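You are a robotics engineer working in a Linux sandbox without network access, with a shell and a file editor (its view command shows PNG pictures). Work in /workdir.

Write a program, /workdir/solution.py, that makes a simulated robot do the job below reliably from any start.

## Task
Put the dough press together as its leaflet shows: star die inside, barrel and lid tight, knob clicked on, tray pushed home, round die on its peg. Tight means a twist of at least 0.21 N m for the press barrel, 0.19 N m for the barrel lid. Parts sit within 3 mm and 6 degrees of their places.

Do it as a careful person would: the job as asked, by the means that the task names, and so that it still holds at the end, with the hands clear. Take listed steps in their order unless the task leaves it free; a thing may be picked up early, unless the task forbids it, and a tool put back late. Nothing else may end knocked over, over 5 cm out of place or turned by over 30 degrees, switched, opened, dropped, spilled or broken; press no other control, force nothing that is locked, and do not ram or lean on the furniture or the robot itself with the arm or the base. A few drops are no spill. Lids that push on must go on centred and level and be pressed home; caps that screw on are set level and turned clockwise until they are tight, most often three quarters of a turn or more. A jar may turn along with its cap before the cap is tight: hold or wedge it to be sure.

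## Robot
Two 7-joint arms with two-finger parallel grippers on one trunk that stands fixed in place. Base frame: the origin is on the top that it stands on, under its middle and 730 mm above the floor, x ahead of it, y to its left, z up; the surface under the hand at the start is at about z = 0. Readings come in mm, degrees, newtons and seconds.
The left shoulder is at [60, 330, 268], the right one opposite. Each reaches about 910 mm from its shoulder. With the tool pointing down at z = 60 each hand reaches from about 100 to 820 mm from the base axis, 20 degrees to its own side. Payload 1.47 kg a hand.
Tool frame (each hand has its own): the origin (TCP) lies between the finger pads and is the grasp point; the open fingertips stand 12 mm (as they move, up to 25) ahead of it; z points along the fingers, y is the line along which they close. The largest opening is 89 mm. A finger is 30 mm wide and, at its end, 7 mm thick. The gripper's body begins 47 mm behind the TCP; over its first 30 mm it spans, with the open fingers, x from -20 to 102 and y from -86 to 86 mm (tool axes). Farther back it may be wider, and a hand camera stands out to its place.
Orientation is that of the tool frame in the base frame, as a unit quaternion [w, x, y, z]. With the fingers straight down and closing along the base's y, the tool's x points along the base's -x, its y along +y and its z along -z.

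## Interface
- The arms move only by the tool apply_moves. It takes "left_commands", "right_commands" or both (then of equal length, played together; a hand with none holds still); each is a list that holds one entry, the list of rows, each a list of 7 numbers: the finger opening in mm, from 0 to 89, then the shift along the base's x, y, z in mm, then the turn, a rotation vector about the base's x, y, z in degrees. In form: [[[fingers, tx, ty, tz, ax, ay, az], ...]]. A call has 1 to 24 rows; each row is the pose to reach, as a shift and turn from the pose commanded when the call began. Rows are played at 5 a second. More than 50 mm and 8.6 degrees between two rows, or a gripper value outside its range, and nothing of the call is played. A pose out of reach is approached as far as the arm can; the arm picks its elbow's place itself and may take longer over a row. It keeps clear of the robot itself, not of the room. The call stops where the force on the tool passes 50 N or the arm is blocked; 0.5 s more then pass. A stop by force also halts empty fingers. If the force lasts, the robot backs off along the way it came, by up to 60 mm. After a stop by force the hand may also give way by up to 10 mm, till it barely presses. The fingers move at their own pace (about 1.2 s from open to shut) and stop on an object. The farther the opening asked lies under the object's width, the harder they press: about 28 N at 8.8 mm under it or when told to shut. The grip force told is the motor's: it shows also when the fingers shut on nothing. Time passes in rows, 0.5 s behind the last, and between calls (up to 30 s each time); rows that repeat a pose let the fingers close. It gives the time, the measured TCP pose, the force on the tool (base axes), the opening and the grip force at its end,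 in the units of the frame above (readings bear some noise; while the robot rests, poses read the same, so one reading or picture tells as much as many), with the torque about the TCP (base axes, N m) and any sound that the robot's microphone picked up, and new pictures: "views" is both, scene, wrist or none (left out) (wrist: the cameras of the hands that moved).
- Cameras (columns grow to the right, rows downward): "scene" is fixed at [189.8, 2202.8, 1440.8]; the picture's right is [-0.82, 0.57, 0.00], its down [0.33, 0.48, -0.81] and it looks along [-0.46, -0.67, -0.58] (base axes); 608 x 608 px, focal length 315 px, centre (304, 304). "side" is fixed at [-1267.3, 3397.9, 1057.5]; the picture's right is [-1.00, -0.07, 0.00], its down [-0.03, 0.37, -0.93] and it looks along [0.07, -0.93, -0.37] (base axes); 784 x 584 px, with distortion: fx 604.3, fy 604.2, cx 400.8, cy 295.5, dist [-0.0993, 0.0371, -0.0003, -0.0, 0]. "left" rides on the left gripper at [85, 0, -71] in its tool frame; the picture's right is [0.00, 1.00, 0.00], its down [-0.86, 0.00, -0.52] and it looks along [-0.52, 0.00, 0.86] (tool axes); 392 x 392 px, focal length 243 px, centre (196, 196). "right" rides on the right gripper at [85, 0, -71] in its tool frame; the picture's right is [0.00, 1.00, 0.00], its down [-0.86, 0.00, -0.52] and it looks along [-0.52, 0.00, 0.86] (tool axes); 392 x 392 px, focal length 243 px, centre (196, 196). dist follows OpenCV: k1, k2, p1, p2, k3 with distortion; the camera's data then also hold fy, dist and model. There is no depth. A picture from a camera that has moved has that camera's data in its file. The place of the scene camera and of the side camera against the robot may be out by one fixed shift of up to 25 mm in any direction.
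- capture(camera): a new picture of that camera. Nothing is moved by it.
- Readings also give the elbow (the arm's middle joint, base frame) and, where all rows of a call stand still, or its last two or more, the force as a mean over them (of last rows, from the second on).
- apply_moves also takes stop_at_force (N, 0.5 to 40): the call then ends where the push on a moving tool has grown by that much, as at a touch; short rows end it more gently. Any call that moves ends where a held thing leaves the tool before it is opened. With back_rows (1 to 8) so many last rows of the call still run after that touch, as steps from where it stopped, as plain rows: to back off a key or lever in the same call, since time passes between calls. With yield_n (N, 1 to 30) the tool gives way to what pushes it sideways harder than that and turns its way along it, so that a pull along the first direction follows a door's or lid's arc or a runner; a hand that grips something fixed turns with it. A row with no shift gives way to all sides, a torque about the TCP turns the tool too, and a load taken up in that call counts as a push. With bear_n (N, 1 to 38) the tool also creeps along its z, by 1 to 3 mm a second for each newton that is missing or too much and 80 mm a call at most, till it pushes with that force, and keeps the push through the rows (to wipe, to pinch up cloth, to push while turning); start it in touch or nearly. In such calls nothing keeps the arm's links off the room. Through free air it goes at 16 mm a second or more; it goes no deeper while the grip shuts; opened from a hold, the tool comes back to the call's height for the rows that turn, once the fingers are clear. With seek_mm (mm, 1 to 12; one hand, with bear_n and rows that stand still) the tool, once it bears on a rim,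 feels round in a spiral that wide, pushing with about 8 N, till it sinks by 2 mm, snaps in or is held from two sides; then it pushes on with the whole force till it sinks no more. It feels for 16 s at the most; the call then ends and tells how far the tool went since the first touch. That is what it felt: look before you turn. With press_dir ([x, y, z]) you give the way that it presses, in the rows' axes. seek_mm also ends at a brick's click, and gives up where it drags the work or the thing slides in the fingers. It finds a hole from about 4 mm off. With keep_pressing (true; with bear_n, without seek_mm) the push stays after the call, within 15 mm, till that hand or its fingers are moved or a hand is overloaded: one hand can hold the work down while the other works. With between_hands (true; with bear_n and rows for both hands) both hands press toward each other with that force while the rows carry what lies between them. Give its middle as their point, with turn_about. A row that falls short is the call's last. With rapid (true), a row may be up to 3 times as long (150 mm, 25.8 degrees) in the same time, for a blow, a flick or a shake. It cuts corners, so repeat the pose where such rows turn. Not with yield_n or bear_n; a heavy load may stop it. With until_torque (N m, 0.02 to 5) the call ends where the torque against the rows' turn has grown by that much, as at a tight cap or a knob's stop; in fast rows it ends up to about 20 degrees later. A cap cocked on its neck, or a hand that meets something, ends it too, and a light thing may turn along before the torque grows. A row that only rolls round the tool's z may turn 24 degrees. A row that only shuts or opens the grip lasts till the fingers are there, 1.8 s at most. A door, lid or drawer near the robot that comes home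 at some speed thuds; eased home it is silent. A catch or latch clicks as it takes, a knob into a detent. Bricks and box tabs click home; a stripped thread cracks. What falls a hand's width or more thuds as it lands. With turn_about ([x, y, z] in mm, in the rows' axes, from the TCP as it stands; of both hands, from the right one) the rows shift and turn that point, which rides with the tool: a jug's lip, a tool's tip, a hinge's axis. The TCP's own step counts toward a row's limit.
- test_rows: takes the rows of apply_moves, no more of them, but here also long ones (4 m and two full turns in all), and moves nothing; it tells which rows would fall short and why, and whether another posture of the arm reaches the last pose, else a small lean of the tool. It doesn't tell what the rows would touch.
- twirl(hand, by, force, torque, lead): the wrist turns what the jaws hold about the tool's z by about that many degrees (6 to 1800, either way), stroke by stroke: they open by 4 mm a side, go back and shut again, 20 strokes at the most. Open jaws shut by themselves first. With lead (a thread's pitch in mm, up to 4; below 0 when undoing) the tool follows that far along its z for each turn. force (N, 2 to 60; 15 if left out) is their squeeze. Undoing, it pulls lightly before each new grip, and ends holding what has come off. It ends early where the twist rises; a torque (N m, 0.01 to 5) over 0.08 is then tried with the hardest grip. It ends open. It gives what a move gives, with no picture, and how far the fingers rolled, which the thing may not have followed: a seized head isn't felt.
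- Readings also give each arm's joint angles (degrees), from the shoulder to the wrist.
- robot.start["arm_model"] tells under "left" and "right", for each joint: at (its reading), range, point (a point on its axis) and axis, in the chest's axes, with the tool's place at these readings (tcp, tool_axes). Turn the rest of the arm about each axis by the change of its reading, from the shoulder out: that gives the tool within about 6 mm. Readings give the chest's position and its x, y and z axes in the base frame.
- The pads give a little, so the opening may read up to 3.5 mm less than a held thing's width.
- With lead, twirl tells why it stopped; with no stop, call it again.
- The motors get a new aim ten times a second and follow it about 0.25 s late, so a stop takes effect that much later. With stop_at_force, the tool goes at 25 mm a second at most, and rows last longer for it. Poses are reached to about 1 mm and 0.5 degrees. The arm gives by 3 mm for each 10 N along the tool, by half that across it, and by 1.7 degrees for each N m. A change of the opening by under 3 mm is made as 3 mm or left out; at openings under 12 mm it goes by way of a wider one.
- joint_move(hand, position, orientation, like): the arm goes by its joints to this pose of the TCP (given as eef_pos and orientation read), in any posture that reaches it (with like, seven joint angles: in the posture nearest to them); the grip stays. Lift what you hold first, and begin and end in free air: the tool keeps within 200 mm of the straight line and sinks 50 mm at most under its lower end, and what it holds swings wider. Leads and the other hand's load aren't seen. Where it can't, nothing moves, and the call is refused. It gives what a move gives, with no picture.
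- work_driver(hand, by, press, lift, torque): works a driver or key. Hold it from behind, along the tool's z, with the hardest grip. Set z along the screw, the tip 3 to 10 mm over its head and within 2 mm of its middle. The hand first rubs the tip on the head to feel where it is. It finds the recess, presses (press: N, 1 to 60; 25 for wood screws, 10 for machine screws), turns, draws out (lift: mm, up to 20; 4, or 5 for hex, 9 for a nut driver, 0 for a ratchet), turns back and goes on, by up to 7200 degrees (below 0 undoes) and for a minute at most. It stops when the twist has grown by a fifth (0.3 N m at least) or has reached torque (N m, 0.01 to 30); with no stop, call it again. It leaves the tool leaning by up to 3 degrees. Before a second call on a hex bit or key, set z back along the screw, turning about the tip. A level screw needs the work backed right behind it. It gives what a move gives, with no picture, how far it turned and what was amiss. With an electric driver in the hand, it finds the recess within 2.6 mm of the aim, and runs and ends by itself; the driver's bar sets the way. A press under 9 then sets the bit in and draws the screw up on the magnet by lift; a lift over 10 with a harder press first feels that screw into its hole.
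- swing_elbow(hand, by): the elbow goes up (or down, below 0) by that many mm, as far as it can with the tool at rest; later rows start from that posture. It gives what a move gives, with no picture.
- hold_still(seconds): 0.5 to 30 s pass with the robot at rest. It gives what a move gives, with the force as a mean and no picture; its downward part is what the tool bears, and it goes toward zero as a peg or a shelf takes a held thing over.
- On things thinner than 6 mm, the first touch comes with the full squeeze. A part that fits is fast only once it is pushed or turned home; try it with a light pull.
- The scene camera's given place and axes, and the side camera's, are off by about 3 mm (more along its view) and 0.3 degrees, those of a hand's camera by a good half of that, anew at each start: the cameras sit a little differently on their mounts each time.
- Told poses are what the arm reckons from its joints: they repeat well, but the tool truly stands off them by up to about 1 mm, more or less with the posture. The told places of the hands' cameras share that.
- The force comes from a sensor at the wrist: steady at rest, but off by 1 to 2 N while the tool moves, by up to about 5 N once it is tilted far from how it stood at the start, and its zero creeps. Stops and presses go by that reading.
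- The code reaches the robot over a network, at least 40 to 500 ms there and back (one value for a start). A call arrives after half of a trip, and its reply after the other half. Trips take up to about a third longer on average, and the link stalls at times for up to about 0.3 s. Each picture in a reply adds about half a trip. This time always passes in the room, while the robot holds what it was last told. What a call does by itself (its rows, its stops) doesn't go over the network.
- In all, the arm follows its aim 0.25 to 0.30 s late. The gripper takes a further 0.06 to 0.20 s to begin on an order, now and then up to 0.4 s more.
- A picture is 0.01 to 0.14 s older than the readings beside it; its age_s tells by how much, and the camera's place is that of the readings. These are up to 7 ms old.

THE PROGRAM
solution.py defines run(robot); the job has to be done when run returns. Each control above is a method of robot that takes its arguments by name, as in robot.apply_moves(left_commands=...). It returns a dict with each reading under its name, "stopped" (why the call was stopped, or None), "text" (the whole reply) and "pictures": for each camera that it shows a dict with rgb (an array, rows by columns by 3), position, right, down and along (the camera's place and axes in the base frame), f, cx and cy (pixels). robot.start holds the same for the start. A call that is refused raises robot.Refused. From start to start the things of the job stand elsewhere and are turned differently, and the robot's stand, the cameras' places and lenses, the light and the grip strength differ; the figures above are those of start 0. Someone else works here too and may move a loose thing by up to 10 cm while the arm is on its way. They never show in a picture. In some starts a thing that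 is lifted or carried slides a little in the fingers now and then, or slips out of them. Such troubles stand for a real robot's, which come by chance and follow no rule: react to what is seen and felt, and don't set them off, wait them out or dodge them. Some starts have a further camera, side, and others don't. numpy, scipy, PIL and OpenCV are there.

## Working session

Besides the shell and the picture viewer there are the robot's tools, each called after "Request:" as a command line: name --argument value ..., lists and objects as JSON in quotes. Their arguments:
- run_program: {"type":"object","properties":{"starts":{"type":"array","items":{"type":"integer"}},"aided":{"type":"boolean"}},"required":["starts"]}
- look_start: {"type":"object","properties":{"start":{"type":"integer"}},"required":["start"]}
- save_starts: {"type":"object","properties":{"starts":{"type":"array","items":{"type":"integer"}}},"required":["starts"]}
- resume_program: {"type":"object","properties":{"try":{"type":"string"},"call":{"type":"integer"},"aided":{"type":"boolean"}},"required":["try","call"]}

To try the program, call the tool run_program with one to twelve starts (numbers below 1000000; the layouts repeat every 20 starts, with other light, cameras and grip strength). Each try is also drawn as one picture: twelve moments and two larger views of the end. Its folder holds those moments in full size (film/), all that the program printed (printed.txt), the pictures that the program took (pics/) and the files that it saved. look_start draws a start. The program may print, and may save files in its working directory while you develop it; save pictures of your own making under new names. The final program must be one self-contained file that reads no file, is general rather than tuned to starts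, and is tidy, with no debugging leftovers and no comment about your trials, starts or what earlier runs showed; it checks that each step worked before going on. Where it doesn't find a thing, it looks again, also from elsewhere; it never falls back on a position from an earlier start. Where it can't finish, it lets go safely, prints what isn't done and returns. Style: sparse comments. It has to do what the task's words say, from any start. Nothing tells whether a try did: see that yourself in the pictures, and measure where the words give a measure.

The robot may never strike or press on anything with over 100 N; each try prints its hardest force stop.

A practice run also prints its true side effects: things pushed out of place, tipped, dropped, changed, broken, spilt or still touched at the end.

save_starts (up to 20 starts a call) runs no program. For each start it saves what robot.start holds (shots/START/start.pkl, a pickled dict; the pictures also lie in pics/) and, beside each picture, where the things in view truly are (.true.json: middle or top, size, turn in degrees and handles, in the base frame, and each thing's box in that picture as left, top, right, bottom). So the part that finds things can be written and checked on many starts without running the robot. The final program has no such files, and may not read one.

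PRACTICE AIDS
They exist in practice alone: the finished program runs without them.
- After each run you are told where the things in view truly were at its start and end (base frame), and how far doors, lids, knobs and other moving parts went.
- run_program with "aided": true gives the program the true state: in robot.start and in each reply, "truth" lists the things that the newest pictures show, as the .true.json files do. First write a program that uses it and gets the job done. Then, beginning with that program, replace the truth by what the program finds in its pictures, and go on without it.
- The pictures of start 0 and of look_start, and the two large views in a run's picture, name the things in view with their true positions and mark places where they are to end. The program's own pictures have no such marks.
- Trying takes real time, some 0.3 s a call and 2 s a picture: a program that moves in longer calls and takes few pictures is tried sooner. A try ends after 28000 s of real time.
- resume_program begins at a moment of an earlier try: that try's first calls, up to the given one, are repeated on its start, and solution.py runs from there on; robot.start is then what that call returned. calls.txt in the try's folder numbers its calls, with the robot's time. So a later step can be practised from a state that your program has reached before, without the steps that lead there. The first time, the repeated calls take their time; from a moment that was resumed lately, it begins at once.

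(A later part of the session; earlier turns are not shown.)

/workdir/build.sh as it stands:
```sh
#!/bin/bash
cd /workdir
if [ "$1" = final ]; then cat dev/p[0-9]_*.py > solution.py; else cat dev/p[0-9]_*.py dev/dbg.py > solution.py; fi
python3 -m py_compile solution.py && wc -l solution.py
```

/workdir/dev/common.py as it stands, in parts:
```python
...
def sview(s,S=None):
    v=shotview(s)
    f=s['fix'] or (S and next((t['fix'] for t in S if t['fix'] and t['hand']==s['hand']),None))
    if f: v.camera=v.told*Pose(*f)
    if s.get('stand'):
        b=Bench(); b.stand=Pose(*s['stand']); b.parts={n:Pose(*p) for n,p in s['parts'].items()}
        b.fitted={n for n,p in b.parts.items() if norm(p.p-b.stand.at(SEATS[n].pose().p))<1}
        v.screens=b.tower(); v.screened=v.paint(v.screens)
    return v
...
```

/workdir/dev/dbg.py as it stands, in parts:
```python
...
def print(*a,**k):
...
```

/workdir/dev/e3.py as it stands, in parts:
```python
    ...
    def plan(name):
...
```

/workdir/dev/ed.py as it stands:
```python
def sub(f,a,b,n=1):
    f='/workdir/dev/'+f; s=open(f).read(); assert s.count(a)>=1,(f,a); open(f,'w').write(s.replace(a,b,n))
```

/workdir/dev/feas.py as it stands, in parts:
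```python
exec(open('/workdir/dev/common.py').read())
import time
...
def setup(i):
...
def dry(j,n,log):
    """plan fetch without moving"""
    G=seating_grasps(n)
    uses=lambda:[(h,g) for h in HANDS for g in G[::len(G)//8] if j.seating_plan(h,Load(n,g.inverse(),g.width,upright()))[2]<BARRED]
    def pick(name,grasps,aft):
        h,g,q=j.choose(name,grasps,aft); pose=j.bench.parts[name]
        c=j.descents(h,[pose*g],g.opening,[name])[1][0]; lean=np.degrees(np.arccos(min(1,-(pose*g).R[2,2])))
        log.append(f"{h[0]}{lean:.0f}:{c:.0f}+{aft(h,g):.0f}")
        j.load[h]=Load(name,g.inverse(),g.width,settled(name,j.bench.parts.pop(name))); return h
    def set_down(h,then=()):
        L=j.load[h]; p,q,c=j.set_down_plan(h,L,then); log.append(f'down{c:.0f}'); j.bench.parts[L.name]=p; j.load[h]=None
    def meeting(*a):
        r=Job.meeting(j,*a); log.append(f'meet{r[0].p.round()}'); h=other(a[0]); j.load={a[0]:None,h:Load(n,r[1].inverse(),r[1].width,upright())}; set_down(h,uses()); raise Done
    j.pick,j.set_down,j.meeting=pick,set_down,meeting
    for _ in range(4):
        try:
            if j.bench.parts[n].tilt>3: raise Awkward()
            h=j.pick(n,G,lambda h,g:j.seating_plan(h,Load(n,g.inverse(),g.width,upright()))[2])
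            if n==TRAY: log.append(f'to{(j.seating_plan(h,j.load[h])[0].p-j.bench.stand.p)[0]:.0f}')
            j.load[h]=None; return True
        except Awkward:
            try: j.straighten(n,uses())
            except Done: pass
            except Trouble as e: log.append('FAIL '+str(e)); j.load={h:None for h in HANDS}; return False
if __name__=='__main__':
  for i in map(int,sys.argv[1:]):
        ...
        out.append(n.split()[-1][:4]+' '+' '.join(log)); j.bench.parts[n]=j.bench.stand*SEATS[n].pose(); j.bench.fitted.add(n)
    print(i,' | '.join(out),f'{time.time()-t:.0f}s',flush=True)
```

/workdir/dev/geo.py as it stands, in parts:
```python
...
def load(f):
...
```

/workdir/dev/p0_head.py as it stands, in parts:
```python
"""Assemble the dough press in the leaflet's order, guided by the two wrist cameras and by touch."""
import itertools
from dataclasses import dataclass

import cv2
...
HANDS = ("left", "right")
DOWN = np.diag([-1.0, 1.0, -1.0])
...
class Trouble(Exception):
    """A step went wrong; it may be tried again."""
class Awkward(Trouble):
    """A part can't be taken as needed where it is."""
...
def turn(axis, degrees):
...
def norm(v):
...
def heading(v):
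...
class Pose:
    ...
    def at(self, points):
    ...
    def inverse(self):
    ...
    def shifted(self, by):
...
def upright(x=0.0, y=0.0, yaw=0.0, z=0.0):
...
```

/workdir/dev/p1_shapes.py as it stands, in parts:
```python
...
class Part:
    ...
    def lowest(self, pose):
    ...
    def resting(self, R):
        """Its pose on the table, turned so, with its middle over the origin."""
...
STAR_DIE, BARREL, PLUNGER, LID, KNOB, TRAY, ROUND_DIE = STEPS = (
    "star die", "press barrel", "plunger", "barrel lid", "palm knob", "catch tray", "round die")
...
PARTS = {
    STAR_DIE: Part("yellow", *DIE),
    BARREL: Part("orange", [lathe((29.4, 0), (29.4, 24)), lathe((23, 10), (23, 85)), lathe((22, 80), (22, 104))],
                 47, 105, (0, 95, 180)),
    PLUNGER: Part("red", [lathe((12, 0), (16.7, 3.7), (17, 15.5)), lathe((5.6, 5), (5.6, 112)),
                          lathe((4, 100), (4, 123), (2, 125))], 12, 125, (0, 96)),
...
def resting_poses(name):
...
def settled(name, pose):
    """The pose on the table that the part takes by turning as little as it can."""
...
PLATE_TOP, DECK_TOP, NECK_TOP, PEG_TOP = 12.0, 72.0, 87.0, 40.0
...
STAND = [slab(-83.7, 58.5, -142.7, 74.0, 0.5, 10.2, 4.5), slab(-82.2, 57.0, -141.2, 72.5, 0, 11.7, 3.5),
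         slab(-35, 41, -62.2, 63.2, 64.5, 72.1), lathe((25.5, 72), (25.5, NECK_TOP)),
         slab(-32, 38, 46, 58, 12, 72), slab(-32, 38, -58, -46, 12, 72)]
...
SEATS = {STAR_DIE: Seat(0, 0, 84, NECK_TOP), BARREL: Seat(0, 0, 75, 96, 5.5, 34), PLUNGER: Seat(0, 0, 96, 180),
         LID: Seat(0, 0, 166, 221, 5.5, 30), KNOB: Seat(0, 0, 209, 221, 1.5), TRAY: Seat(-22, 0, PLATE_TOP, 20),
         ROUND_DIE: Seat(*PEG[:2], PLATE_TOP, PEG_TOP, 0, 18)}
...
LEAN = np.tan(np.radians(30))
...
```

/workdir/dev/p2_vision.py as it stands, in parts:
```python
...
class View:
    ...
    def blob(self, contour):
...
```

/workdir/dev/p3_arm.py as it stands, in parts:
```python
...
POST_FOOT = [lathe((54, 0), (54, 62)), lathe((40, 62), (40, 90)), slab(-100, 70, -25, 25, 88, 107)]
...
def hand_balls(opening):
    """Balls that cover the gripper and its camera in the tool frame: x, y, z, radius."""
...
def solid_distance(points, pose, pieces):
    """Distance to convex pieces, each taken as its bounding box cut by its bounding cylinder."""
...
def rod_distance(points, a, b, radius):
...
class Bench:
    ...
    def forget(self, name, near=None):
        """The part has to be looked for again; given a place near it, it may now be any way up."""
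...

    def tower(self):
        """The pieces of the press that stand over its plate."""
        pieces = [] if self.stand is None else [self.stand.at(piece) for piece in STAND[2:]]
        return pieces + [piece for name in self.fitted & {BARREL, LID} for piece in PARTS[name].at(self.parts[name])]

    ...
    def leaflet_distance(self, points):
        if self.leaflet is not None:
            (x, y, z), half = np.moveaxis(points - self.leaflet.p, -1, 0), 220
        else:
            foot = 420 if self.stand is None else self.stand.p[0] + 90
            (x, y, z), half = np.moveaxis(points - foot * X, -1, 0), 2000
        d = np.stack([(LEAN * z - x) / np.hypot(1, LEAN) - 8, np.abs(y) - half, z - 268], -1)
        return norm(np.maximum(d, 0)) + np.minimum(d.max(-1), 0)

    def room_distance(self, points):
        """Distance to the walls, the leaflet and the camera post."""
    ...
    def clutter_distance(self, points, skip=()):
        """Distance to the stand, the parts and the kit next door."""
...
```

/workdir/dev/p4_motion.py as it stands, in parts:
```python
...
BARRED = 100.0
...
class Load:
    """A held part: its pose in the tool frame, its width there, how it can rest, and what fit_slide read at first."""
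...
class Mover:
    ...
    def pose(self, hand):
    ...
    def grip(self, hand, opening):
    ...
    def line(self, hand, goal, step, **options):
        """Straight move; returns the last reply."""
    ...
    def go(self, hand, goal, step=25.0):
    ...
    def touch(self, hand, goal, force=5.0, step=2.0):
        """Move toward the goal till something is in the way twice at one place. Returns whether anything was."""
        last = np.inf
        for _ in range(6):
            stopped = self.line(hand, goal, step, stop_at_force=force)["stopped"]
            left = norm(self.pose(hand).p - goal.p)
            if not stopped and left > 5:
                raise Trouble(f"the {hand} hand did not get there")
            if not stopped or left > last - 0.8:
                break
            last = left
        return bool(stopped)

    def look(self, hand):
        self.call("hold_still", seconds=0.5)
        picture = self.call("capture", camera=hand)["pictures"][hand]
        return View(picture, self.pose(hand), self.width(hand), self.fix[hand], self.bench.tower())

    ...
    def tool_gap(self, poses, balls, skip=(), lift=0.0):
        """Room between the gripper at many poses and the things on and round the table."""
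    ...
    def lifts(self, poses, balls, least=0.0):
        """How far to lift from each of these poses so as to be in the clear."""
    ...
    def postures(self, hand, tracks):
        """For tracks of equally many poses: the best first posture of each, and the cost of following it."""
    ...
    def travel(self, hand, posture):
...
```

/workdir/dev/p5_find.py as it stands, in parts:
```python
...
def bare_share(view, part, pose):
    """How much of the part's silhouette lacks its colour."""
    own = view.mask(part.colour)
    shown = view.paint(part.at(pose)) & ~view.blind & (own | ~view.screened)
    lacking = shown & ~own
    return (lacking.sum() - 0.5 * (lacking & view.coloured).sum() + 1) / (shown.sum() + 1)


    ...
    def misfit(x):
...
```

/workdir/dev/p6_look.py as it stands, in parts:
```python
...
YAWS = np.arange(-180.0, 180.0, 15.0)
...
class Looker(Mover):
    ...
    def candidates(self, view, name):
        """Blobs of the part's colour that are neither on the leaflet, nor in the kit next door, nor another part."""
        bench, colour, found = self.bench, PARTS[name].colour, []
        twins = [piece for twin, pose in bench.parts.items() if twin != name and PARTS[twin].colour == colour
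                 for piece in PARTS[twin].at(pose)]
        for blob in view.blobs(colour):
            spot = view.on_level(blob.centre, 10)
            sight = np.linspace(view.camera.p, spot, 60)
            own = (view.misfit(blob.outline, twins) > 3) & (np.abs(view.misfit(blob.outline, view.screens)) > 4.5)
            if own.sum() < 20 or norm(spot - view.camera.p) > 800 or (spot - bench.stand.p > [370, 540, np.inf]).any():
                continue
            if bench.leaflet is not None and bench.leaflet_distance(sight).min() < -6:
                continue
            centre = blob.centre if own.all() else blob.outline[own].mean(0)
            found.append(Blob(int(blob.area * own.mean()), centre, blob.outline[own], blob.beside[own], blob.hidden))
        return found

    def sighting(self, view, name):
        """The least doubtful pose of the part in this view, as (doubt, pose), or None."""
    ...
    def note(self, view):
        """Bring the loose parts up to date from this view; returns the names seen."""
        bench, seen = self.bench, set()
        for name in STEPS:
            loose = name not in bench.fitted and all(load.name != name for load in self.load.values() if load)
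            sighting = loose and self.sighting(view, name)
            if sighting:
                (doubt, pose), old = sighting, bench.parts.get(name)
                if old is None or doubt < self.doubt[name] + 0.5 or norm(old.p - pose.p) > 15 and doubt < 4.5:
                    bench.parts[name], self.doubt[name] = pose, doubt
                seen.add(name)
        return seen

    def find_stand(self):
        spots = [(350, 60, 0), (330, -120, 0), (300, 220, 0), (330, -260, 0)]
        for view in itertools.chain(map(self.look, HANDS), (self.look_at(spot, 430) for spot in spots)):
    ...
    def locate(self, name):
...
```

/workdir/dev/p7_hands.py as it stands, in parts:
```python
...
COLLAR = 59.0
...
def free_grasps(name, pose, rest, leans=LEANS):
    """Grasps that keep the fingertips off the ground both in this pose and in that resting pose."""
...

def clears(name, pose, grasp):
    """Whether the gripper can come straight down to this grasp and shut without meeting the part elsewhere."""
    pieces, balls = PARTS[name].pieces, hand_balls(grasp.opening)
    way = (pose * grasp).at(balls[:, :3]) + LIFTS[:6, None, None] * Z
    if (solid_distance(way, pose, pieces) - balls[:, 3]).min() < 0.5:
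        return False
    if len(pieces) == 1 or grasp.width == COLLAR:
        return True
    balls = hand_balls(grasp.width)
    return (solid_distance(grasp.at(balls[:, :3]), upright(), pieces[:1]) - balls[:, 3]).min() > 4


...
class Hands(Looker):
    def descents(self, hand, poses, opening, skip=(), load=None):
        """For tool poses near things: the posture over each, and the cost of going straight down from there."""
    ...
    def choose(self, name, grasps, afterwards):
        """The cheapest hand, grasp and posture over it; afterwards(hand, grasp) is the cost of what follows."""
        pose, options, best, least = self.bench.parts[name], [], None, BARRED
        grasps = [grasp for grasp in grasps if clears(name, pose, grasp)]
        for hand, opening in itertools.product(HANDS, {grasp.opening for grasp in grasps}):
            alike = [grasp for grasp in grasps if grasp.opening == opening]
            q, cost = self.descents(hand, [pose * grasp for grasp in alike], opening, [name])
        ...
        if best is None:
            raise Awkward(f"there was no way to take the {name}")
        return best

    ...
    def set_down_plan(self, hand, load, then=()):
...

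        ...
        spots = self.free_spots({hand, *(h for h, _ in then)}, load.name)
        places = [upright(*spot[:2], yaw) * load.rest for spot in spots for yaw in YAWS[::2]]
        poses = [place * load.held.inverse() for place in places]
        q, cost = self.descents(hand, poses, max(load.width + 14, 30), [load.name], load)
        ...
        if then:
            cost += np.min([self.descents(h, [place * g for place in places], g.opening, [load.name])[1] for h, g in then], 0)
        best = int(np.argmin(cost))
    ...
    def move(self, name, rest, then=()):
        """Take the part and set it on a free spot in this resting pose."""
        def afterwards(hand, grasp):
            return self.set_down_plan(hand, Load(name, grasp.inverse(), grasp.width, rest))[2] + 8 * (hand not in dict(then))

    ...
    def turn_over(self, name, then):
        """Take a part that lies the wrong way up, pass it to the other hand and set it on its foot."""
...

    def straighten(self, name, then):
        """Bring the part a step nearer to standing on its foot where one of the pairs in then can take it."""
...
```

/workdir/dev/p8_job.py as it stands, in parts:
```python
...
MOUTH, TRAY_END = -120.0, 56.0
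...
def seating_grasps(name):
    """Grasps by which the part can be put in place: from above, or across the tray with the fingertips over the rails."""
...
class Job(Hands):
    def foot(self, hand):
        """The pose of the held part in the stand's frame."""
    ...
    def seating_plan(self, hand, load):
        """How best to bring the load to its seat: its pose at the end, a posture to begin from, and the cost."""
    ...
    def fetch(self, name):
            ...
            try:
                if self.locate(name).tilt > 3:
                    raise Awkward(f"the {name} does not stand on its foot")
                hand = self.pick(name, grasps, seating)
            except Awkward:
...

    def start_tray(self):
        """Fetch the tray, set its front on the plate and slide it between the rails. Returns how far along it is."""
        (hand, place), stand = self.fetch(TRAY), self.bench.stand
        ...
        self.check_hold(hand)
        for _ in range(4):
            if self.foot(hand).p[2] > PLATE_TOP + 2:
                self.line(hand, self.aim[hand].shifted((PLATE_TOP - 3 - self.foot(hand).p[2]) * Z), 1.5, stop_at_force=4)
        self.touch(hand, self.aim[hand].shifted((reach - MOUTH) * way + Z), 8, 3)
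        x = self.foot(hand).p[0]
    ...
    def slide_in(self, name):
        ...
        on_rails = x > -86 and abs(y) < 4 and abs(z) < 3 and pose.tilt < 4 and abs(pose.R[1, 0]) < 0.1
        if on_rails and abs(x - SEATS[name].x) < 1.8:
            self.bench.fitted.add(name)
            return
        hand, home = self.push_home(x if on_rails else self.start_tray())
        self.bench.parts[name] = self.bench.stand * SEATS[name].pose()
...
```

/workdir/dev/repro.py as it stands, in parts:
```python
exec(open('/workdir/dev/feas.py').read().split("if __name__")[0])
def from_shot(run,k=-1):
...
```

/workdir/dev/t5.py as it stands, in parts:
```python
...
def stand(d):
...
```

View /workdir/v/a.png

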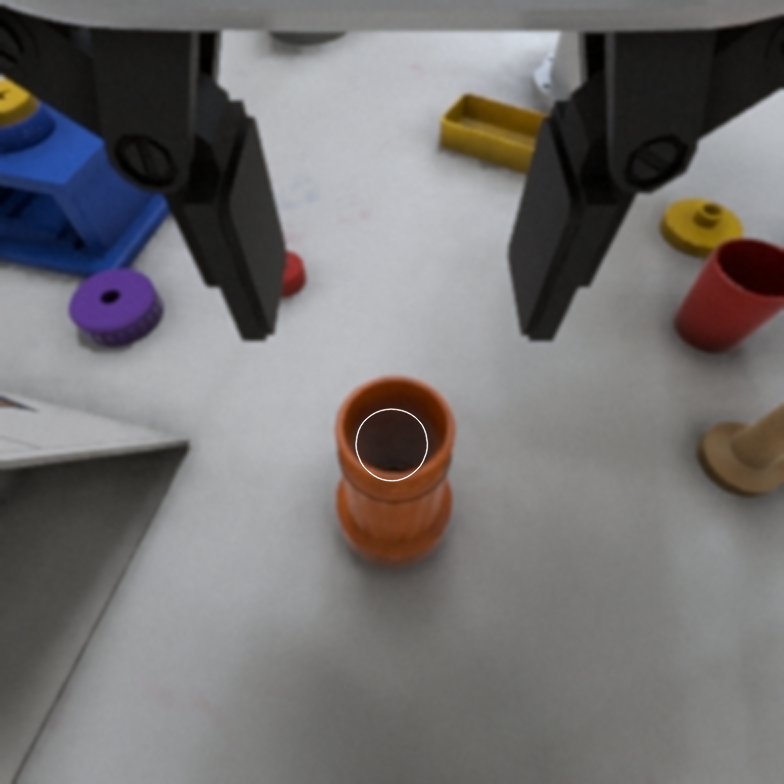

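```bash
cd /workdir/dev; export OMP_NUM_THREADS=1; python3 - <<'E'
from ed import sub
sub('p3_arm.py','''    def tower(self):
        """The pieces of the press that stand over its plate."""
        pieces = [] if self.stand is None else [self.stand.at(piece) for piece in STAND[2:]]
''','''    def screens(self):
        """What may hide a part: the foot of the post, and the pieces of the press that stand over its plate."""
        pieces = POST_FOOT + ([] if self.stand is None else [self.stand.at(piece) for piece in STAND[2:]])
''')
sub('p4_motion.py','self.bench.tower()','self.bench.screens()')
sub('common.py','b.tower()','b.screens()')
sub('p5_find.py','(lacking.sum() - 0.5 * (lacking & view.coloured).sum() + 1) / (shown.sum() + 1)','(lacking.sum() - 0.5 * (lacking & view.coloured).sum()) / (shown.sum() + 20)')
sub('p6_look.py','''        twins = [piece for twin, pose in bench.parts.items() if twin != name and PARTS[twin].colour == colour
                 for piece in PARTS[twin].at(pose)]
''','''        others = {part: PARTS[part].at(pose) for part, pose in bench.parts.items() if part != name}
        twins = [piece for part, pieces in others.items() if PARTS[part].colour == colour for piece in pieces]
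''')
sub('p6_look.py','''[370, 540, np.inf]).any():
                continue
''','''[370, 465, np.inf]).any():
                continue
            if BARREL in others and view.misfit(blob.outline, others[BARREL]).max() < 2 and name != PLUNGER:
                continue
''')
sub('p6_look.py','''            sighting = loose and self.sighting(view, name)
            if sighting:
                (doubt, pose), old = sighting, bench.parts.get(name)
                if old is None or doubt < self.doubt[name] + 0.5 or norm(old.p - pose.p) > 15 and doubt < 4.5:
                    bench.parts[name], self.doubt[name] = pose, doubt
                seen.add(name)
''','''            sighting = loose and self.sighting(view, name)
            if not sighting:
                continue
            (doubt, pose), old = sighting, bench.parts.get(name)
            moved = 0 if old is None else norm(old.p - pose.p)
            if moved < 130 or self.doubt[name] > 4.5:
                seen.add(name)
                if old is None or doubt < self.doubt[name] + 0.5 or moved > 15 and doubt < 4.5:
                    bench.parts[name], self.doubt[name] = pose, doubt
''')
sub('p8_job.py','''        for _ in range(4):
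            if self.foot(hand).p[2] > PLATE_TOP + 2:
                self.line(hand, self.aim[hand].shifted((PLATE_TOP - 3 - self.foot(hand).p[2]) * Z), 1.5, stop_at_force=4)
''','''        self.between_rails(hand)
''')
sub('p8_job.py','''    def start_tray(self):
''','''    def between_rails(self, hand):
        """Lower the tray's front onto the plate; where it lands on a rail, try a little to either side."""
        for side in (0, 1.5, -1.5, 0, 3, -3):
            self.go(hand, self.aim[hand].shifted((PLATE_TOP + 14 - self.foot(hand).p[2]) * Z))
            front = max(self.foot(hand).at([TRAY_END * X, -TRAY_END * X]), key=lambda end: end[0])
            self.go(hand, self.aim[hand].shifted((side - front[1]) * self.bench.stand.R[:, 1]))
            self.line(hand, self.aim[hand].shifted(-18 * Z), 1.5, stop_at_force=4)
            if self.foot(hand).p[2] < PLATE_TOP + 3.5:
                return
        raise Trouble("the tray did not go down between its rails")

    def start_tray(self):
''')
sub('p8_job.py','''        if on_rails and abs(x - SEATS[name].x) < 1.8:
            self.bench.fitted.add(name)
            return
''','')
sub('p8_job.py','''                if self.locate(name).tilt > 3:
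                    raise Awkward(f"the {name} does not stand on its foot")
''','''                pose = self.locate(name)
                if pose.tilt > 3 or name == TRAY and pose.p[2] > 5:
                    raise Awkward(f"the {name} does not stand on its foot")
''')
E
grep -h -A7 "FOOT catch tray" ../runs/019_start{4,5,6,7,8,9,12,13,16}/log.txt | grep "FOOT" | awk '{printf "%s %s %s %s | ", $4,$5,$6,$7} END{print ""}' | sed 's/cpu0.0//g; s/  */ /g' | cut -c1-2500
```

```text
[-119.9 0.1 36.3] | [-119.9 0.1 36.3] | [-119.8 -0.8 12.1] | [-119.8 -0.8 12.1] | [-119.8 -0.8 12.1] | [-60. -0.7 12.9] | [-120.3 0.2 35.9] | [-120.3 0.2 35.9] | [-120.3 0.5 11.7] | [-120.3 0.5 11.7] | [-120.3 0.5 11.7] | [-57.2 0.1 12.6] | [-119.9 0.1 35.7] | [-119.9 0.1 35.7] | [-119.5 0.5 11.4] | [-119.5 0.5 11.4] | [-119.5 0.5 11.4] | [-22.6 0.2 11.9] | [-120. 0.5 35.9] | [-120. 0.5 35.9] | [-119.4 -0.7 11.7] | [-119.4 -0.7 11.7] | [-119.4 -0.7 11.7] | [-60.1 -0.8 12.3] | [-119.9 0.3 36.6] | [-119.9 0.3 36.6] | [-119.8 0.3 11.8] | [-119.8 0.3 11.8] | [-119.8 0.3 11.8] | [-57.4 0. 12.5] | [-120.4 0.5 36.3] | [-120.4 0.5 36.3] | [-119.8 -0.3 11.6] | [-119.8 -0.3 11.6] | [-119.8 -0.3 11.6] | [-75.8 0. 12.3] | [-120.2 0.1 36.4] | [-120.2 0.1 36.4] | [-119.9 -0.5 11.8] | [-119.9 -0.5 11.8] | [-119.9 -0.5 11.8] | [-75.1 -0.1 12.6] | [-119.8 -0.2 36.1] | [-119.8 -0.2 36.1] | [-119.7 0.3 11.7] | [-119.7 0.3 11.7] | [-119.7 0.3 11.7] | [-54.9 0.2 12.6] | [-120. 0.2 36.3] | [-120. 0.2 36.3] | [-119.5 -0.4 13.1] | [-119.5 -0.4 13.1] | [-119.5 -0.4 13.1] | [-75.2 -0.5 14.3] | 
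```

```bash
cd /workdir/dev; export OMP_NUM_THREADS=1; cat > cover.py <<'E'
exec(open('/workdir/dev/feas.py').read().split("if __name__")[0])
import copy
def case(seed):
    r=np.random.default_rng(seed); i=int(r.integers(20)); j=copy.deepcopy(BASE[i]) if i in BASE else None
    if j is None: BASE[i]=setup(i); BASE[i].robot=None; j=copy.deepcopy(BASE[i])
    k=int(r.integers(7)); n=STEPS[k]; b=j.bench
    for m in STEPS[:k]: b.parts[m]=b.stand*SEATS[m].pose(); b.fitted.add(m)
    rests=resting_poses(n)
    while True:
        rest=rests[int(r.integers(len(rests)))]
        if r.random()<0.65: p=b.stand.p[:2]+r.normal(0,120,2)
        else: p=b.stand.p[:2]+[r.uniform(-430,370),r.uniform(-575,450)]
        for z in (0,12,72):
            pose=upright(*p,r.uniform(0,360),z)*rest; pts=pose.at(PARTS[n].points); mid=pose.at(PARTS[n].middle)
            if z and solid_distance((mid*[1,1,0]+(z-1)*Z)[None],b.stand,STAND[:3])[0]>0: continue
            feet=min(rod_distance(pts,a.foot,a.foot+200*Z,63).min() for a in j.arms.values())
            if p[0]>-50 and b.room_distance(pts).min()>(-7 if abs(p[1]-b.leaflet.p[1])<220 and p[0]>b.stand.p[0] else 0) and b.clutter_distance(pts,[n]).min()>-0.6 and feet>0 and not (p[0]>b.leaflet.p[0] and abs(p[1]-b.leaflet.p[1])<220):
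                b.parts[n]=pose; return i,j,n,pose
BASE={}
if __name__=='__main__':
  for seed in (range(int(sys.argv[1]),int(sys.argv[2])) if sys.argv[1]!='l' else map(int,sys.argv[2:])):
    i,j,n,pose=case(seed); log=[]; t=time.time()
    ok=dry(j,n,log); m=pose.at(PARTS[n].middle)
    print(seed,'OK' if ok else 'BAD',i,n.replace(' ','_'),'tilt',round(pose.tilt),'abs',m.round().astype(int).tolist(),'rel',(m-j.bench.stand.p).round().astype(int).tolist()[:2],' '.join(log),f'{time.time()-t:.0f}s',flush=True)
E
cd ..; ./build.sh; cd dev; (timeout 560 python3 cover.py 0 150 > /tmp/c1.txt 2>&1 & timeout 560 python3 cover.py 150 300 > /tmp/c2.txt 2>&1; wait); cat /tmp/c1.txt /tmp/c2.txt | awk '{print $2}' | sort | uniq -c; cat /tmp/c1.txt /tmp/c2.txt | grep -v " OK " | cut -c1-150 | sed 's/there was no way to take the/noway/'
```

```text
1853 solution.py
     14 BAD
     50 OK
4 BAD 14 round_die tilt 90 abs [375, 280, 21] rel [5, 350] r0:1+8 down0 r0:0+8 down0 r0:0+8 down0 r0:0+8 down0 72s
9 BAD 8 round_die tilt 90 abs [449, 167, 21] rel [79, 137] r15:8+9 down1 r15:1+9 down1 r15:1+9 down1 r15:1+9 down1 78s
13 BAD 17 round_die tilt 90 abs [149, -466, 21] rel [-221, -496] r38:7+9 down1 r0:0+8 down0 r0:0+8 down0 r0:0+8 down0 66s
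23 BAD 0 palm_knob tilt 109 abs [92, -18, 20] rel [-278, 52] FAIL noway palm knob 1s
28 BAD 13 catch_tray tilt 90 abs [582, 511, 28] rel [262, 431] FAIL noway catch tray 1s
29 BAD 18 star_die tilt 90 abs [350, 38, 33] rel [-20, 8] FAIL noway star die 1s
34 BAD 1 star_die tilt 90 abs [669, -426, 21] rel [299, -456] r15:2+9 down1 r0:0+8 down0 r0:0+8 down0 r0:0+8 down0 73s
37 BAD 3 palm_knob tilt 109 abs [449, -55, 20] rel [79, 115] l0:10+8 down0 l0:0+8 down0 l0:0+8 down0 l0:0+8 down0 102s
150 BAD 10 star_die tilt 90 abs [430, -247, 21] rel [110, -227] l19:7+9 down1 l0:0+9 down1 l0:1+9 down1 l0:1+9 down1 64s
153 BAD 13 round_die tilt 90 abs [408, 88, 21] rel [88, 8] r24:3+9 down1 l15:1+9 down1 l0:0+8 down0 l0:0+8 down0 52s
154 BAD 6 palm_knob tilt 109 abs [188, 135, 20] rel [-182, 55] l30:4+9 down1 l15:1+9 down1 l15:1+9 down1 l15:1+9 down1 138s
162 BAD 10 star_die tilt 90 abs [167, -8, 21] rel [-153, 12] l15:1+9 down1 l0:0+9 down1 l0:1+9 down1 l0:1+9 down1 61s
167 BAD 15 star_die tilt 90 abs [428, 2, 21] rel [108, -78] l0:7+9 down1 l0:1+9 down1 l0:1+9 down1 l0:1+9 down1 48s
171 BAD 15 star_die tilt 90 abs [350, 251, 21] rel [30, 171] l28:9+9 down1 l30:1+9 down1 l0:1+9 down1 l0:1+9 down1 47s
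```

```bash
cd /workdir/dev; export OMP_NUM_THREADS=1; cat /tmp/c1.txt | head -12 | cut -c1-170; cat > t.py <<'E'
exec(open('/workdir/dev/cover.py').read().split("if __name__=='__main__'")[-2])
i,j,n,pose=case(150)
G=seating_grasps(n)
print([(h,round(j.seating_plan(h,Load(n,g.inverse(),g.width,upright()))[2])) for h in HANDS for g in G[::8]])
print(j.bench.fitted,{k:p.p.round() for k,p in j.bench.parts.items()})
E
python3 t.py
```

```text
0 OK 17 palm_knob tilt 0 abs [218, -45, 15] rel [-152, -75] l0:1+0 0s
1 OK 9 barrel_lid tilt 180 abs [346, 284, 9] rel [26, 254] r0:1+0 meet[ 258. -137.  324.] down1 l0:0+4 9s
2 OK 16 press_barrel tilt 0 abs [254, 97, 52] rel [-66, 117] r0:1+0 0s
3 OK 16 star_die tilt 0 abs [356, -499, 6] rel [36, -479] r0:4+0 0s
4 BAD 14 round_die tilt 90 abs [375, 280, 21] rel [5, 350] r0:1+8 down0 r0:0+8 down0 r0:0+8 down0 r0:0+8 down0 72s
5 OK 13 catch_tray tilt 0 abs [370, 216, 13] rel [50, 136] r10:2+3 to-58 1s
6 OK 8 barrel_lid tilt 90 abs [353, 152, 28] rel [-17, 122] r32:1+3 down5 r0:2+4 4s
7 OK 18 palm_knob tilt 170 abs [120, -237, 15] rel [-250, -267] r31:10+0 meet[321. -19. 323.] down1 l0:0+0 8s
8 OK 14 plunger tilt 0 abs [328, -348, 62] rel [-42, -278] r0:3+1 0s
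9 BAD 8 round_die tilt 90 abs [449, 167, 21] rel [79, 137] r15:8+9 down1 r15:1+9 down1 r15:1+9 down1 r15:1+9 down1 78s
10 OK 15 round_die tilt 0 abs [266, -11, 18] rel [-54, -91] r0:17+7 0s
11 OK 2 star_die tilt 0 abs [438, -167, 6] rel [68, -197] r0:7+0 0s
[('left', 0), ('left', 0), ('left', 0), ('right', 0), ('right', 0), ('right', 0)]
set() {'star die': array([ 434., -243.,   21.]), 'press barrel': array([ 411., -119.,   31.]), 'plunger': array([335., 175.,   0.]), 'barrel lid': array([166., 111.,   0.]), 'palm knob': array([ 271., -331.,    0.]), 'catch tray': array([366., 357.,   0.]), 'round die': array([ 335., -256.,    0.])}
```

```bash
cd /workdir/dev; export OMP_NUM_THREADS=1; cat > t.py <<'E'
exec(open('/workdir/dev/common.py').read())
for n in (STAR_DIE,KNOB,LID,BARREL,PLUNGER):
    pose=resting_poses(n)[1]; up=pose.R[2]
    for t in (0,10,15,20,25,30,40,50):
        rest=PARTS[n].resting((turn(Z,heading(up))@turn(Y,t)).T)
        G=[g for g in free_grasps(n,pose,rest) if clears(n,pose,g)]
        print(n,t,len(G),sorted(round(g.cost,1) for g in G)[:6:2],end=' | ')
    print()
E
python3 t.py
```

```text
star die 0 0 [] | star die 10 10 [np.float64(4.7), np.float64(5.6), np.float64(6.4)] | star die 15 16 [np.float64(3.2), np.float64(3.8), np.float64(5.4)] | star die 20 24 [np.float64(2.4), np.float64(3.3), np.float64(4.5)] | star die 25 30 [np.float64(1.8), np.float64(3.3), np.float64(3.6)] | star die 30 44 [np.float64(0.0), np.float64(1.3), np.float64(3.1)] | star die 40 56 [np.float64(0.0), np.float64(1.0), np.float64(1.9)] | star die 50 88 [np.float64(0.0), np.float64(0.5), np.float64(1.0)] | 
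palm knob 0 2 [np.float64(6.5)] | palm knob 10 8 [np.float64(4.9), np.float64(5.2), np.float64(7.7)] | palm knob 15 8 [np.float64(4.3), np.float64(4.5), np.float64(7.7)] | palm knob 20 18 [np.float64(3.7), np.float64(3.8), np.float64(4.0)] | palm knob 25 18 [np.float64(3.5), np.float64(3.7), np.float64(3.8)] | palm knob 30 20 [np.float64(3.1), np.float64(3.3), np.float64(3.8)] | palm knob 40 36 [np.float64(1.4), np.float64(2.4), np.float64(2.6)] | palm knob 50 56 [np.float64(0.0), np.float64(1.7), np.float64(1.9)] | 
barrel lid 0 14 [np.float64(4.5), np.float64(4.9), np.float64(5.1)] | barrel lid 10 22 [np.float64(2.1), np.float64(2.9), np.float64(3.6)] | barrel lid 15 44 [np.float64(0.5), np.float64(1.3), np.float64(2.5)] | barrel lid 20 48 [np.float64(0.5), np.float64(1.0), np.float64(2.5)] | barrel lid 25 56 [np.float64(0.5), np.float64(1.0), np.float64(1.9)] | barrel lid 30 72 [np.float64(0.0), np.float64(0.5), np.float64(1.3)] | barrel lid 40 84 [np.float64(0.0), np.float64(0.5), np.float64(1.0)] | barrel lid 50 100 [np.float64(0.0), np.float64(0.5), np.float64(0.5)] | 
press barrel 0 78 [np.float64(1.5), np.float64(1.5), np.float64(1.9)] | press barrel 10 128 [np.float64(1.0), np.float64(1.0), np.float64(1.5)] | press barrel 15 133 [np.float64(1.0), np.float64(1.0), np.float64(1.5)] | press barrel 20 193 [np.float64(0.5), np.float64(0.5), np.float64(1.0)] | press barrel 25 206 [np.float64(0.5), np.float64(0.5), np.float64(1.0)] | press barrel 30 210 [np.float64(0.5), np.float64(0.5), np.float64(1.0)] | press barrel 40 268 [np.float64(0.0), np.float64(0.0), np.float64(0.5)] | press barrel 50 320 [np.float64(0.0), np.float64(0.0), np.float64(0.5)] | 
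plunger 0 32 [np.float64(3.0), np.float64(3.1), np.float64(4.1)] | plunger 10 56 [np.float64(2.7), np.float64(3.0), np.float64(3.1)] | plunger 15 56 [np.float64(2.7), np.float64(3.0), np.float64(3.1)] | plunger 20 76 [np.float64(2.0), np.float64(2.7), np.float64(2.7)] | plunger 25 84 [np.float64(2.0), np.float64(2.7), np.float64(2.7)] | plunger 30 84 [np.float64(2.0), np.float64(2.7), np.float64(2.7)] | plunger 40 112 [np.float64(1.1), np.float64(1.8), np.float64(2.0)] | plunger 50 136 [np.float64(1.1), np.float64(1.8), np.float64(2.0)] | 
```

```bash
cd /workdir/dev; export OMP_NUM_THREADS=1; python3 - <<'E'
from ed import sub
sub('p7_hands.py','''def clears(name, pose, grasp):''','''def righted(name, pose):
    """The pose in which to let go of a part so that it ends on its foot; a squat one falls the last of the way."""
    tilt = {STAR_DIE: 35, ROUND_DIE: 35, KNOB: 20, LID: 20}.get(name, 0) * (pose.tilt > 60)
    return PARTS[name].resting((turn(Z, heading(pose.R[2])) @ turn(Y, tilt)).T if tilt else np.eye(3))


def clears(name, pose, grasp):''')
sub('p7_hands.py','''        places = [upright(*spot[:2], yaw) * load.rest for spot in spots for yaw in YAWS[::2]]
''','''        frames = [upright(*spot[:2], yaw) for spot in spots for yaw in YAWS[::2]]
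        places, rest = [frame * load.rest for frame in frames], settled(load.name, load.rest)
''')
sub('p7_hands.py','''[self.descents(h, [place * g for place in places], g.opening, [load.name])[1] for h, g in then]''','''[self.descents(h, [f * rest * g for f in frames], g.opening, [load.name])[1] for h, g in then]''')
s=open('p7_hands.py').read()
k=s.index('    def straighten(')
s=s[:k]+'''    def shove(self, name):
        """Push a part that the fingers can't get round toward open table."""
        bench, part, balls = self.bench, PARTS[name], hand_balls(0)
        pose, steps, options = bench.parts[name], np.arange(0.0, 121, 15), []
        points, middle = pose.at(part.points), pose.at(part.middle)

        def room(points):
            return np.minimum(bench.room_distance(points), bench.clutter_distance(points, [name])).min()

        for yaw in YAWS:
            way = turn(Z, yaw) @ X
            free = np.minimum.accumulate([room(points + 3 * Z + step * way) for step in steps])
            free = free > min(free[0], 0) - 1.5
            for lean, roll in itertools.product((-20, 0, 20, 40, 55), range(0, 360, 90)) if free[2] else ():
                R = turn(Z, yaw) @ turn(Y, -lean) @ DOWN @ turn(Z, roll)
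                centres = balls[:, :3] @ R.T
                bottoms = centres[:, 2] - balls[:, 3]
                front = (centres @ way + balls[:, 3])[bottoms - bottoms.min() < np.ptp(points[:, 2])].max()
                start = Pose(middle * [1, 1, 0] + (((points - middle) @ way).min() - front - 5) * way
                             + (points[:, 2].min() + 2 - bottoms.min()) * Z, R)
                clear = free & (self.tool_gap([start.shifted(step * way) for step in steps], balls, [name]) > 1.5)
                push = steps[max(np.r_[clear, False].argmin() - 1, 0)] * way
                if norm(push) > 25:
                    options.append((-min(room(middle + push + [[0, 0, 30], [0, 0, 70]]), 110) / 4, start, push))
        plans = []
        for hand in HANDS if options else ():
            merits, starts, pushes = zip(*options)
            q, cost = self.descents(hand, starts, 0, [name])
            cost += self.postures(hand, [[start, start.shifted(push)] for start, push in zip(starts, pushes)])[1]
            plans += [plan for plan, c in zip(zip(cost + merits, itertools.repeat(hand), q, starts, pushes), cost) if c < BARRED]
        if not plans:
            raise Awkward(f"there was no way to get at the {name}")
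        _, hand, q, start, push = min(plans, key=lambda plan: plan[0])
        self.travel(hand, q)
        self.grip(hand, 0)
        bench.forget(name, middle + push)
        self.go(hand, start.shifted(35 * Z))
        if not self.touch(hand, start, step=4):
            self.touch(hand, start.shifted(push), 10, 4)

    def straighten(self, name, then):
        """Bring the part a step nearer to standing on its foot where one of the pairs in then can take it."""
        pose = self.bench.parts[name]
        rest = settled(name, pose)
        with suppress(Awkward):
            if pose.tilt > 115 or name == TRAY and abs(pose.R[2, 1]) > 0.7:
                return self.turn_over(name, then)
            return self.move(name, righted(name, pose), then)
        with suppress(Awkward):
            if rest.tilt > 1:
                righting = [g for g in free_grasps(name, rest, righted(name, rest), (45, -45)) if g.width != COLLAR]
                return self.move(name, rest, list(itertools.product(HANDS, righting[-4:])))
        self.shove(name)
'''
open('p7_hands.py','w').write(s)
sub('p0_head.py','import itertools\n','import itertools\nfrom contextlib import suppress\n')
sub('p7_hands.py','''+ 8 * (hand not in dict(then))''','''+ 8 * (hand not in dict(then or [(hand, 0)]))''')
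sub('feas.py',"j.bench.parts[L.name]=p;","j.bench.parts[L.name]=upright(*p.at(PARTS[L.name].middle)[:2])*settled(L.name,p);")
sub('feas.py',"    j.pick,j.set_down,j.meeting=","""    def forget(name,near):
        d=(near-j.bench.parts[name].at(PARTS[name].middle))*[1,1,0]; p=j.bench.parts[name].shifted(d)
        if solid_distance((near*[1,1,0]+5*Z)[None],j.bench.stand,STAND[:1])[0]>0: p=p.shifted(-PARTS[name].lowest(p)*Z)
        j.bench.parts[name]=p; log.append(f'SHOVE{d[:2].round().astype(int).tolist()}'); raise Done
    j.bench.forget=forget; j.travel=j.grip=lambda *a:None
    j.pick,j.set_down,j.meeting=""")
sub('feas.py',"for _ in range(4):","for _ in range(6):")
E
cd ..; ./build.sh; cd dev; (timeout 570 python3 cover.py 0 150 > /tmp/c1.txt 2>&1 & timeout 570 python3 cover.py 150 300 > /tmp/c2.txt 2>&1; wait); cat /tmp/c1.txt /tmp/c2.txt | awk '{print $2}' | sort | uniq -c; cat /tmp/c1.txt /tmp/c2.txt | grep -E "BAD|SHOVE|Error|line" | cut -c1-170 | sed 's/there was no way to/noway/'
```

```text
1900 solution.py
      8 BAD
    208 OK
28 BAD 13 catch_tray tilt 90 abs [582, 511, 28] rel [262, 431] SHOVE[43, 12] FAIL noway get at the catch tray 3s
29 BAD 18 star_die tilt 90 abs [350, 38, 33] rel [-20, 8] SHOVE[29, 8] FAIL noway get at the star die 3s
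45 BAD 18 palm_knob tilt 109 abs [426, 28, 32] rel [56, -2] SHOVE[-15, 26] FAIL noway get at the palm knob 5s
56 OK 7 catch_tray tilt 0 abs [385, 95, 25] rel [15, 65] SHOVE[-29, 8] r20:7+5 to-61 5s
90 BAD 13 plunger tilt 96 abs [320, 94, 24] rel [0, 14] SHOVE[30, 0] SHOVE[-26, 15] FAIL noway get at the plunger 8s
192 BAD 16 palm_knob tilt 109 abs [291, -34, 32] rel [-29, -14] SHOVE[30, 0] FAIL noway get at the palm knob 4s
193 BAD 12 barrel_lid tilt 0 abs [316, 52, 22] rel [46, 22] FAIL noway get at the barrel lid 1s
204 OK 14 barrel_lid tilt 180 abs [502, -63, 9] rel [132, 7] SHOVE[0, -120] l0:14+0 meet[338.  17. 324.] down1 r0:0+4 8s
216 BAD 19 round_die tilt 0 abs [489, 102, 6] rel [119, 72] SHOVE[0, -120] SHOVE[0, 120] SHOVE[0, -120] SHOVE[0, 120] SHOVE[0, -120] SHOVE[0, 120] 14s
227 BAD 8 barrel_lid tilt 90 abs [323, 36, 40] rel [-47, 6] FAIL noway get at the barrel lid 1s
245 OK 19 plunger tilt 96 abs [30, 62, 12] rel [-340, 32] SHOVE[29, -8] l24:31+1 down5 l56:2+1 down1 l0:0+0 12s
```

```bash
cd /workdir/dev; export OMP_NUM_THREADS=1; cat > t.py <<'E'
exec(open('/workdir/dev/cover.py').read().split("if __name__=='__main__'")[-2])
i,j,n,pose=case(216)
print(j.bench.leaflet.p-j.bench.stand.p)
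G=[g for g in free_grasps(n,pose,upright()) if clears(n,pose,g)]
P=[pose*g for g in G]; balls=hand_balls(55)
gap=j.tool_gap(P,balls,[n]); k=gap.argmax(); print(len(G),np.sort(gap)[-8:],P[k].R.round(2))
for h in HANDS: print(np.sort(j.descents(h,P,55,[n])[1])[:4])
ks=np.argsort(-gap)[:3]
for k in ks:
    print([ (j.tool_gap([P[k]],balls,[n],l)).round(1)[0] for l in (0,10,20,40,60,80,110,135,165,200)], j.lifts([P[k]],balls,110))
E
python3 t.py
```

```text
[141.5  -1.    0. ]
150 [-3.94 -3.94 -3.88 -3.83 -3.06  0.63  0.63  1.43] [[-1.   -0.02  0.  ]
 [-0.02  1.    0.  ]
 [ 0.    0.   -1.  ]]
[200. 200. 200. 200.]
[200. 200. 200. 200.]
[np.float64(1.4), np.float64(6.4), np.float64(11.4), np.float64(21.4), np.float64(23.6), np.float64(24.0), np.float64(31.2), np.float64(31.6), np.float64(42.2), np.float64(66.2)] [110.]
[np.float64(0.6), np.float64(5.6), np.float64(8.4), np.float64(14.8), np.float64(14.8), np.float64(19.9), np.float64(32.5), np.float64(36.5), np.float64(44.5), np.float64(53.3)] [110.]
[np.float64(0.6), np.float64(5.6), np.float64(10.5), np.float64(14.8), np.float64(14.8), np.float64(19.9), np.float64(32.5), np.float64(36.5), np.float64(44.5), np.float64(58.6)] [110.]
```

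```bash
cd /workdir/dev; export OMP_NUM_THREADS=1; python3 - <<'E'
from ed import sub
sub('p3_arm.py','np.hypot(1, LEAN) - 8','np.hypot(1, LEAN) - 5')
sub('p6_look.py','bench.leaflet_distance(sight).min() < -6','bench.leaflet_distance(sight).min() < -3')
sub('cover.py',"                b.parts[n]=pose; return","""                if seed>=1000:
                    if z: continue
                    way=turn(Z,r.uniform(0,360))@X; hit=False
                    for s in range(200):
                        q=pts+(s+1)*2*way
                        feet=min(rod_distance(q,a.foot,a.foot+200*Z,63).min() for a in j.arms.values())
                        if q[:,0].mean()<-50 or q[:,1].mean()>b.stand.p[1]+430: break
                        hit=min(b.room_distance(q).min()+5*(b.leaflet_distance(q).min()<5),b.clutter_distance(q,[n]).min(),feet)<0
                        if hit: break
                    if not hit: continue
                    pose=pose.shifted(2*s*way)
                b.parts[n]=pose; return""")
sub('cover.py',">(-7 if",">(-5 if")
E
cd ..; ./build.sh; cd dev; (timeout 570 python3 cover.py 1000 1150 > /tmp/c1.txt 2>&1 & timeout 570 python3 cover.py 1150 1300 > /tmp/c2.txt 2>&1; wait); cat /tmp/c1.txt /tmp/c2.txt | awk '{print $2}' | sort | uniq -c; cat /tmp/c1.txt /tmp/c2.txt | grep -E "BAD|SHOVE|Error|line" | cut -c1-170 | sed 's/there was no way to/noway/'
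```

```text
1900 solution.py
     56 BAD
    176 OK
1002 BAD 12 plunger tilt 0 abs [98, -528, 62] rel [-172, -558] FAIL noway get at the plunger 4s
1005 BAD 8 star_die tilt 90 abs [523, -527, 21] rel [153, -557] FAIL noway get at the star die 2s
1009 BAD 14 star_die tilt 90 abs [361, 12, 21] rel [-9, 82] FAIL noway get at the star die 1s
1010 BAD 13 star_die tilt 0 abs [595, -177, 6] rel [275, -257] FAIL noway get at the star die 1s
1014 BAD 11 barrel_lid tilt 90 abs [57, 238, 28] rel [-313, 308] SHOVE[-12, 43] FAIL noway get at the barrel lid 5s
1020 BAD 17 palm_knob tilt 170 abs [581, -226, 15] rel [211, -256] FAIL noway get at the palm knob 2s
1022 BAD 17 star_die tilt 90 abs [561, -522, 21] rel [191, -552] FAIL noway get at the star die 1s
1027 BAD 12 star_die tilt 90 abs [628, -504, 21] rel [358, -534] FAIL noway get at the star die 1s
1028 OK 11 catch_tray tilt 90 abs [72, -39, 57] rel [-298, 31] SHOVE[-15, -26] SHOVE[-39, -22] l15:17+0 down2 l56:2+1 down1 l20:1+2 to-25 17s
1031 BAD 17 palm_knob tilt 170 abs [720, -257, 15] rel [350, -287] FAIL noway get at the palm knob 2s
1032 BAD 8 round_die tilt 90 abs [463, -58, 21] rel [93, -88] FAIL noway get at the round die 2s
1034 BAD 12 round_die tilt 0 abs [620, 374, 6] rel [350, 344] FAIL noway get at the round die 2s
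1037 BAD 7 plunger tilt 96 abs [521, 92, 12] rel [151, 62] FAIL noway get at the plunger 3s
1050 BAD 6 barrel_lid tilt 180 abs [76, -240, 9] rel [-294, -320] SHOVE[-22, -39] FAIL noway get at the barrel lid 8s
1056 BAD 13 round_die tilt 0 abs [25, 252, 6] rel [-295, 172] SHOVE[26, 15] FAIL noway get at the round die 5s
1060 BAD 1 round_die tilt 0 abs [142, 315, 6] rel [-228, 285] SHOVE[-26, 15] FAIL noway get at the round die 6s
1065 BAD 18 round_die tilt 90 abs [733, 353, 21] rel [363, 323] FAIL noway get at the round die 1s
1069 BAD 10 round_die tilt 0 abs [400, -20, 6] rel [80, 0] FAIL noway get at the round die 1s
1077 BAD 14 round_die tilt 90 abs [719, -477, 21] rel [349, -407] FAIL noway get at the round die 2s
1078 BAD 17 round_die tilt 90 abs [730, -343, 21] rel [360, -373] FAIL noway get at the round die 2s
1079 OK 2 round_die tilt 0 abs [36, 64, 6] rel [-334, 34] SHOVE[39, -22] r30:12+1 down2 r0:1+7 7s
1081 BAD 11 barrel_lid tilt 0 abs [-30, -617, 10] rel [-400, -547] FAIL noway get at the barrel lid 2s
1084 BAD 4 catch_tray tilt 0 abs [160, -509, 13] rel [-210, -539] FAIL noway get at the catch tray 3s
1089 BAD 3 star_die tilt 0 abs [542, -417, 6] rel [172, -247] FAIL noway get at the star die 2s
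1090 BAD 5 palm_knob tilt 109 abs [301, -524, 20] rel [-69, -554] FAIL noway get at the palm knob 2s
1094 BAD 14 catch_tray tilt 90 abs [590, -336, 57] rel [220, -266] SHOVE[30, 0] FAIL noway get at the catch tray 4s
1096 BAD 11 round_die tilt 90 abs [680, -325, 21] rel [310, -255] FAIL noway get at the round die 2s
1097 BAD 1 barrel_lid tilt 90 abs [116, 376, 28] rel [-254, 346] FAIL noway get at the barrel lid 2s
1098 OK 10 barrel_lid tilt 90 abs [360, 69, 28] rel [40, 89] SHOVE[-30, 0] SHOVE[60, 0] r30:20+1 down2 r0:1+4 7s
1102 BAD 7 barrel_lid tilt 180 abs [146, 306, 9] rel [-224, 276] SHOVE[-45, 0] FAIL noway get at the barrel lid 5s
1104 BAD 18 star_die tilt 90 abs [493, 124, 21] rel [123, 94] FAIL noway get at the star die 2s
1156 BAD 5 catch_tray tilt 90 abs [69, 239, 57] rel [-301, 209] SHOVE[-22, 39] FAIL noway get at the catch tray 7s
1164 BAD 5 palm_knob tilt 109 abs [359, -524, 20] rel [-11, -554] FAIL noway get at the palm knob 1s
1167 BAD 8 palm_knob tilt 109 abs [611, 182, 20] rel [241, 152] FAIL noway get at the palm knob 1s
1190 BAD 12 barrel_lid tilt 90 abs [99, 255, 28] rel [-171, 225] SHOVE[-21, 21] FAIL noway get at the barrel lid 6s
1192 BAD 1 catch_tray tilt 180 abs [403, -507, 12] rel [33, -537] FAIL noway get at the catch tray 2s
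1195 BAD 15 round_die tilt 0 abs [517, -473, 6] rel [197, -553] FAIL noway get at the round die 1s
1196 BAD 12 star_die tilt 0 abs [95, 31, 6] rel [-175, 1] SHOVE[-29, 8] FAIL noway get at the star die 4s
1198 BAD 11 plunger tilt 96 abs [304, -631, 12] rel [-66, -561] FAIL noway get at the plunger 2s
1199 BAD 11 round_die tilt 0 abs [507, -140, 6] rel [137, -70] SHOVE[0, 120] SHOVE[0, -120] SHOVE[0, 120] SHOVE[0, -120] SHOVE[0, 120] SHOVE[0, -120] 13s
1201 BAD 18 barrel_lid tilt 0 abs [105, -251, 10] rel [-265, -281] SHOVE[-22, -39] FAIL noway get at the barrel lid 6s
1211 OK 17 barrel_lid tilt 90 abs [374, 123, 28] rel [4, 93] SHOVE[60, 0] r19:23+3 down3 r0:0+4 5s
1213 BAD 1 barrel_lid tilt 0 abs [662, -232, 10] rel [292, -262] FAIL noway get at the barrel lid 2s
1215 BAD 3 star_die tilt 90 abs [123, -385, 21] rel [-247, -215] SHOVE[-26, 15] FAIL noway get at the star die 7s
1217 BAD 8 barrel_lid tilt 0 abs [126, -267, 10] rel [-244, -297] SHOVE[-22, -39] FAIL noway get at the barrel lid 8s
1220 OK 9 palm_knob tilt 170 abs [-16, -73, 15] rel [-336, -103] SHOVE[-29, 8] r31:27+0 meet[321. -19. 323.] down1 l0:0+0 9s
1221 BAD 6 catch_tray tilt 0 abs [81, -31, 13] rel [-289, -111] FAIL noway get at the catch tray 3s
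1223 BAD 0 star_die tilt 90 abs [734, 221, 21] rel [364, 291] FAIL noway get at the star die 2s
1225 BAD 9 palm_knob tilt 109 abs [461, 72, 20] rel [141, 42] FAIL noway get at the palm knob 2s
1231 BAD 8 round_die tilt 90 abs [97, -390, 21] rel [-273, -420] FAIL noway get at the round die 3s
1237 BAD 19 barrel_lid tilt 180 abs [687, -517, 9] rel [317, -547] FAIL noway get at the barrel lid 1s
1238 BAD 11 round_die tilt 0 abs [145, -341, 6] rel [-225, -271] SHOVE[-29, -8] FAIL noway get at the round die 7s
1243 BAD 4 star_die tilt 90 abs [32, 267, 21] rel [-338, 237] FAIL noway get at the star die 3s
1245 BAD 18 catch_tray tilt 90 abs [709, -210, 57] rel [339, -240] FAIL noway get at the catch tray 1s
1249 BAD 6 star_die tilt 90 abs [73, -14, 21] rel [-297, -94] FAIL noway get at the star die 1s
1252 BAD 13 star_die tilt 0 abs [440, -474, 6] rel [120, -554] FAIL noway get at the star die 2s
1253 BAD 5 catch_tray tilt 90 abs [173, -523, 57] rel [-197, -553] FAIL noway get at the catch tray 2s
1259 BAD 13 star_die tilt 90 abs [670, 424, 21] rel [350, 344] FAIL noway get at the star die 1s
1262 BAD 15 round_die tilt 0 abs [119, 270, 6] rel [-201, 190] SHOVE[-29, 8] FAIL noway get at the round die 5s
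1265 BAD 7 barrel_lid tilt 90 abs [142, -298, 28] rel [-228, -328] SHOVE[-43, -12] FAIL noway get at the barrel lid 7s
1266 BAD 15 catch_tray tilt 180 abs [291, 498, 12] rel [-29, 418] SHOVE[120, 0] SHOVE[29, 8] SHOVE[43, 12] FAIL noway get at the catch tray 13s
```

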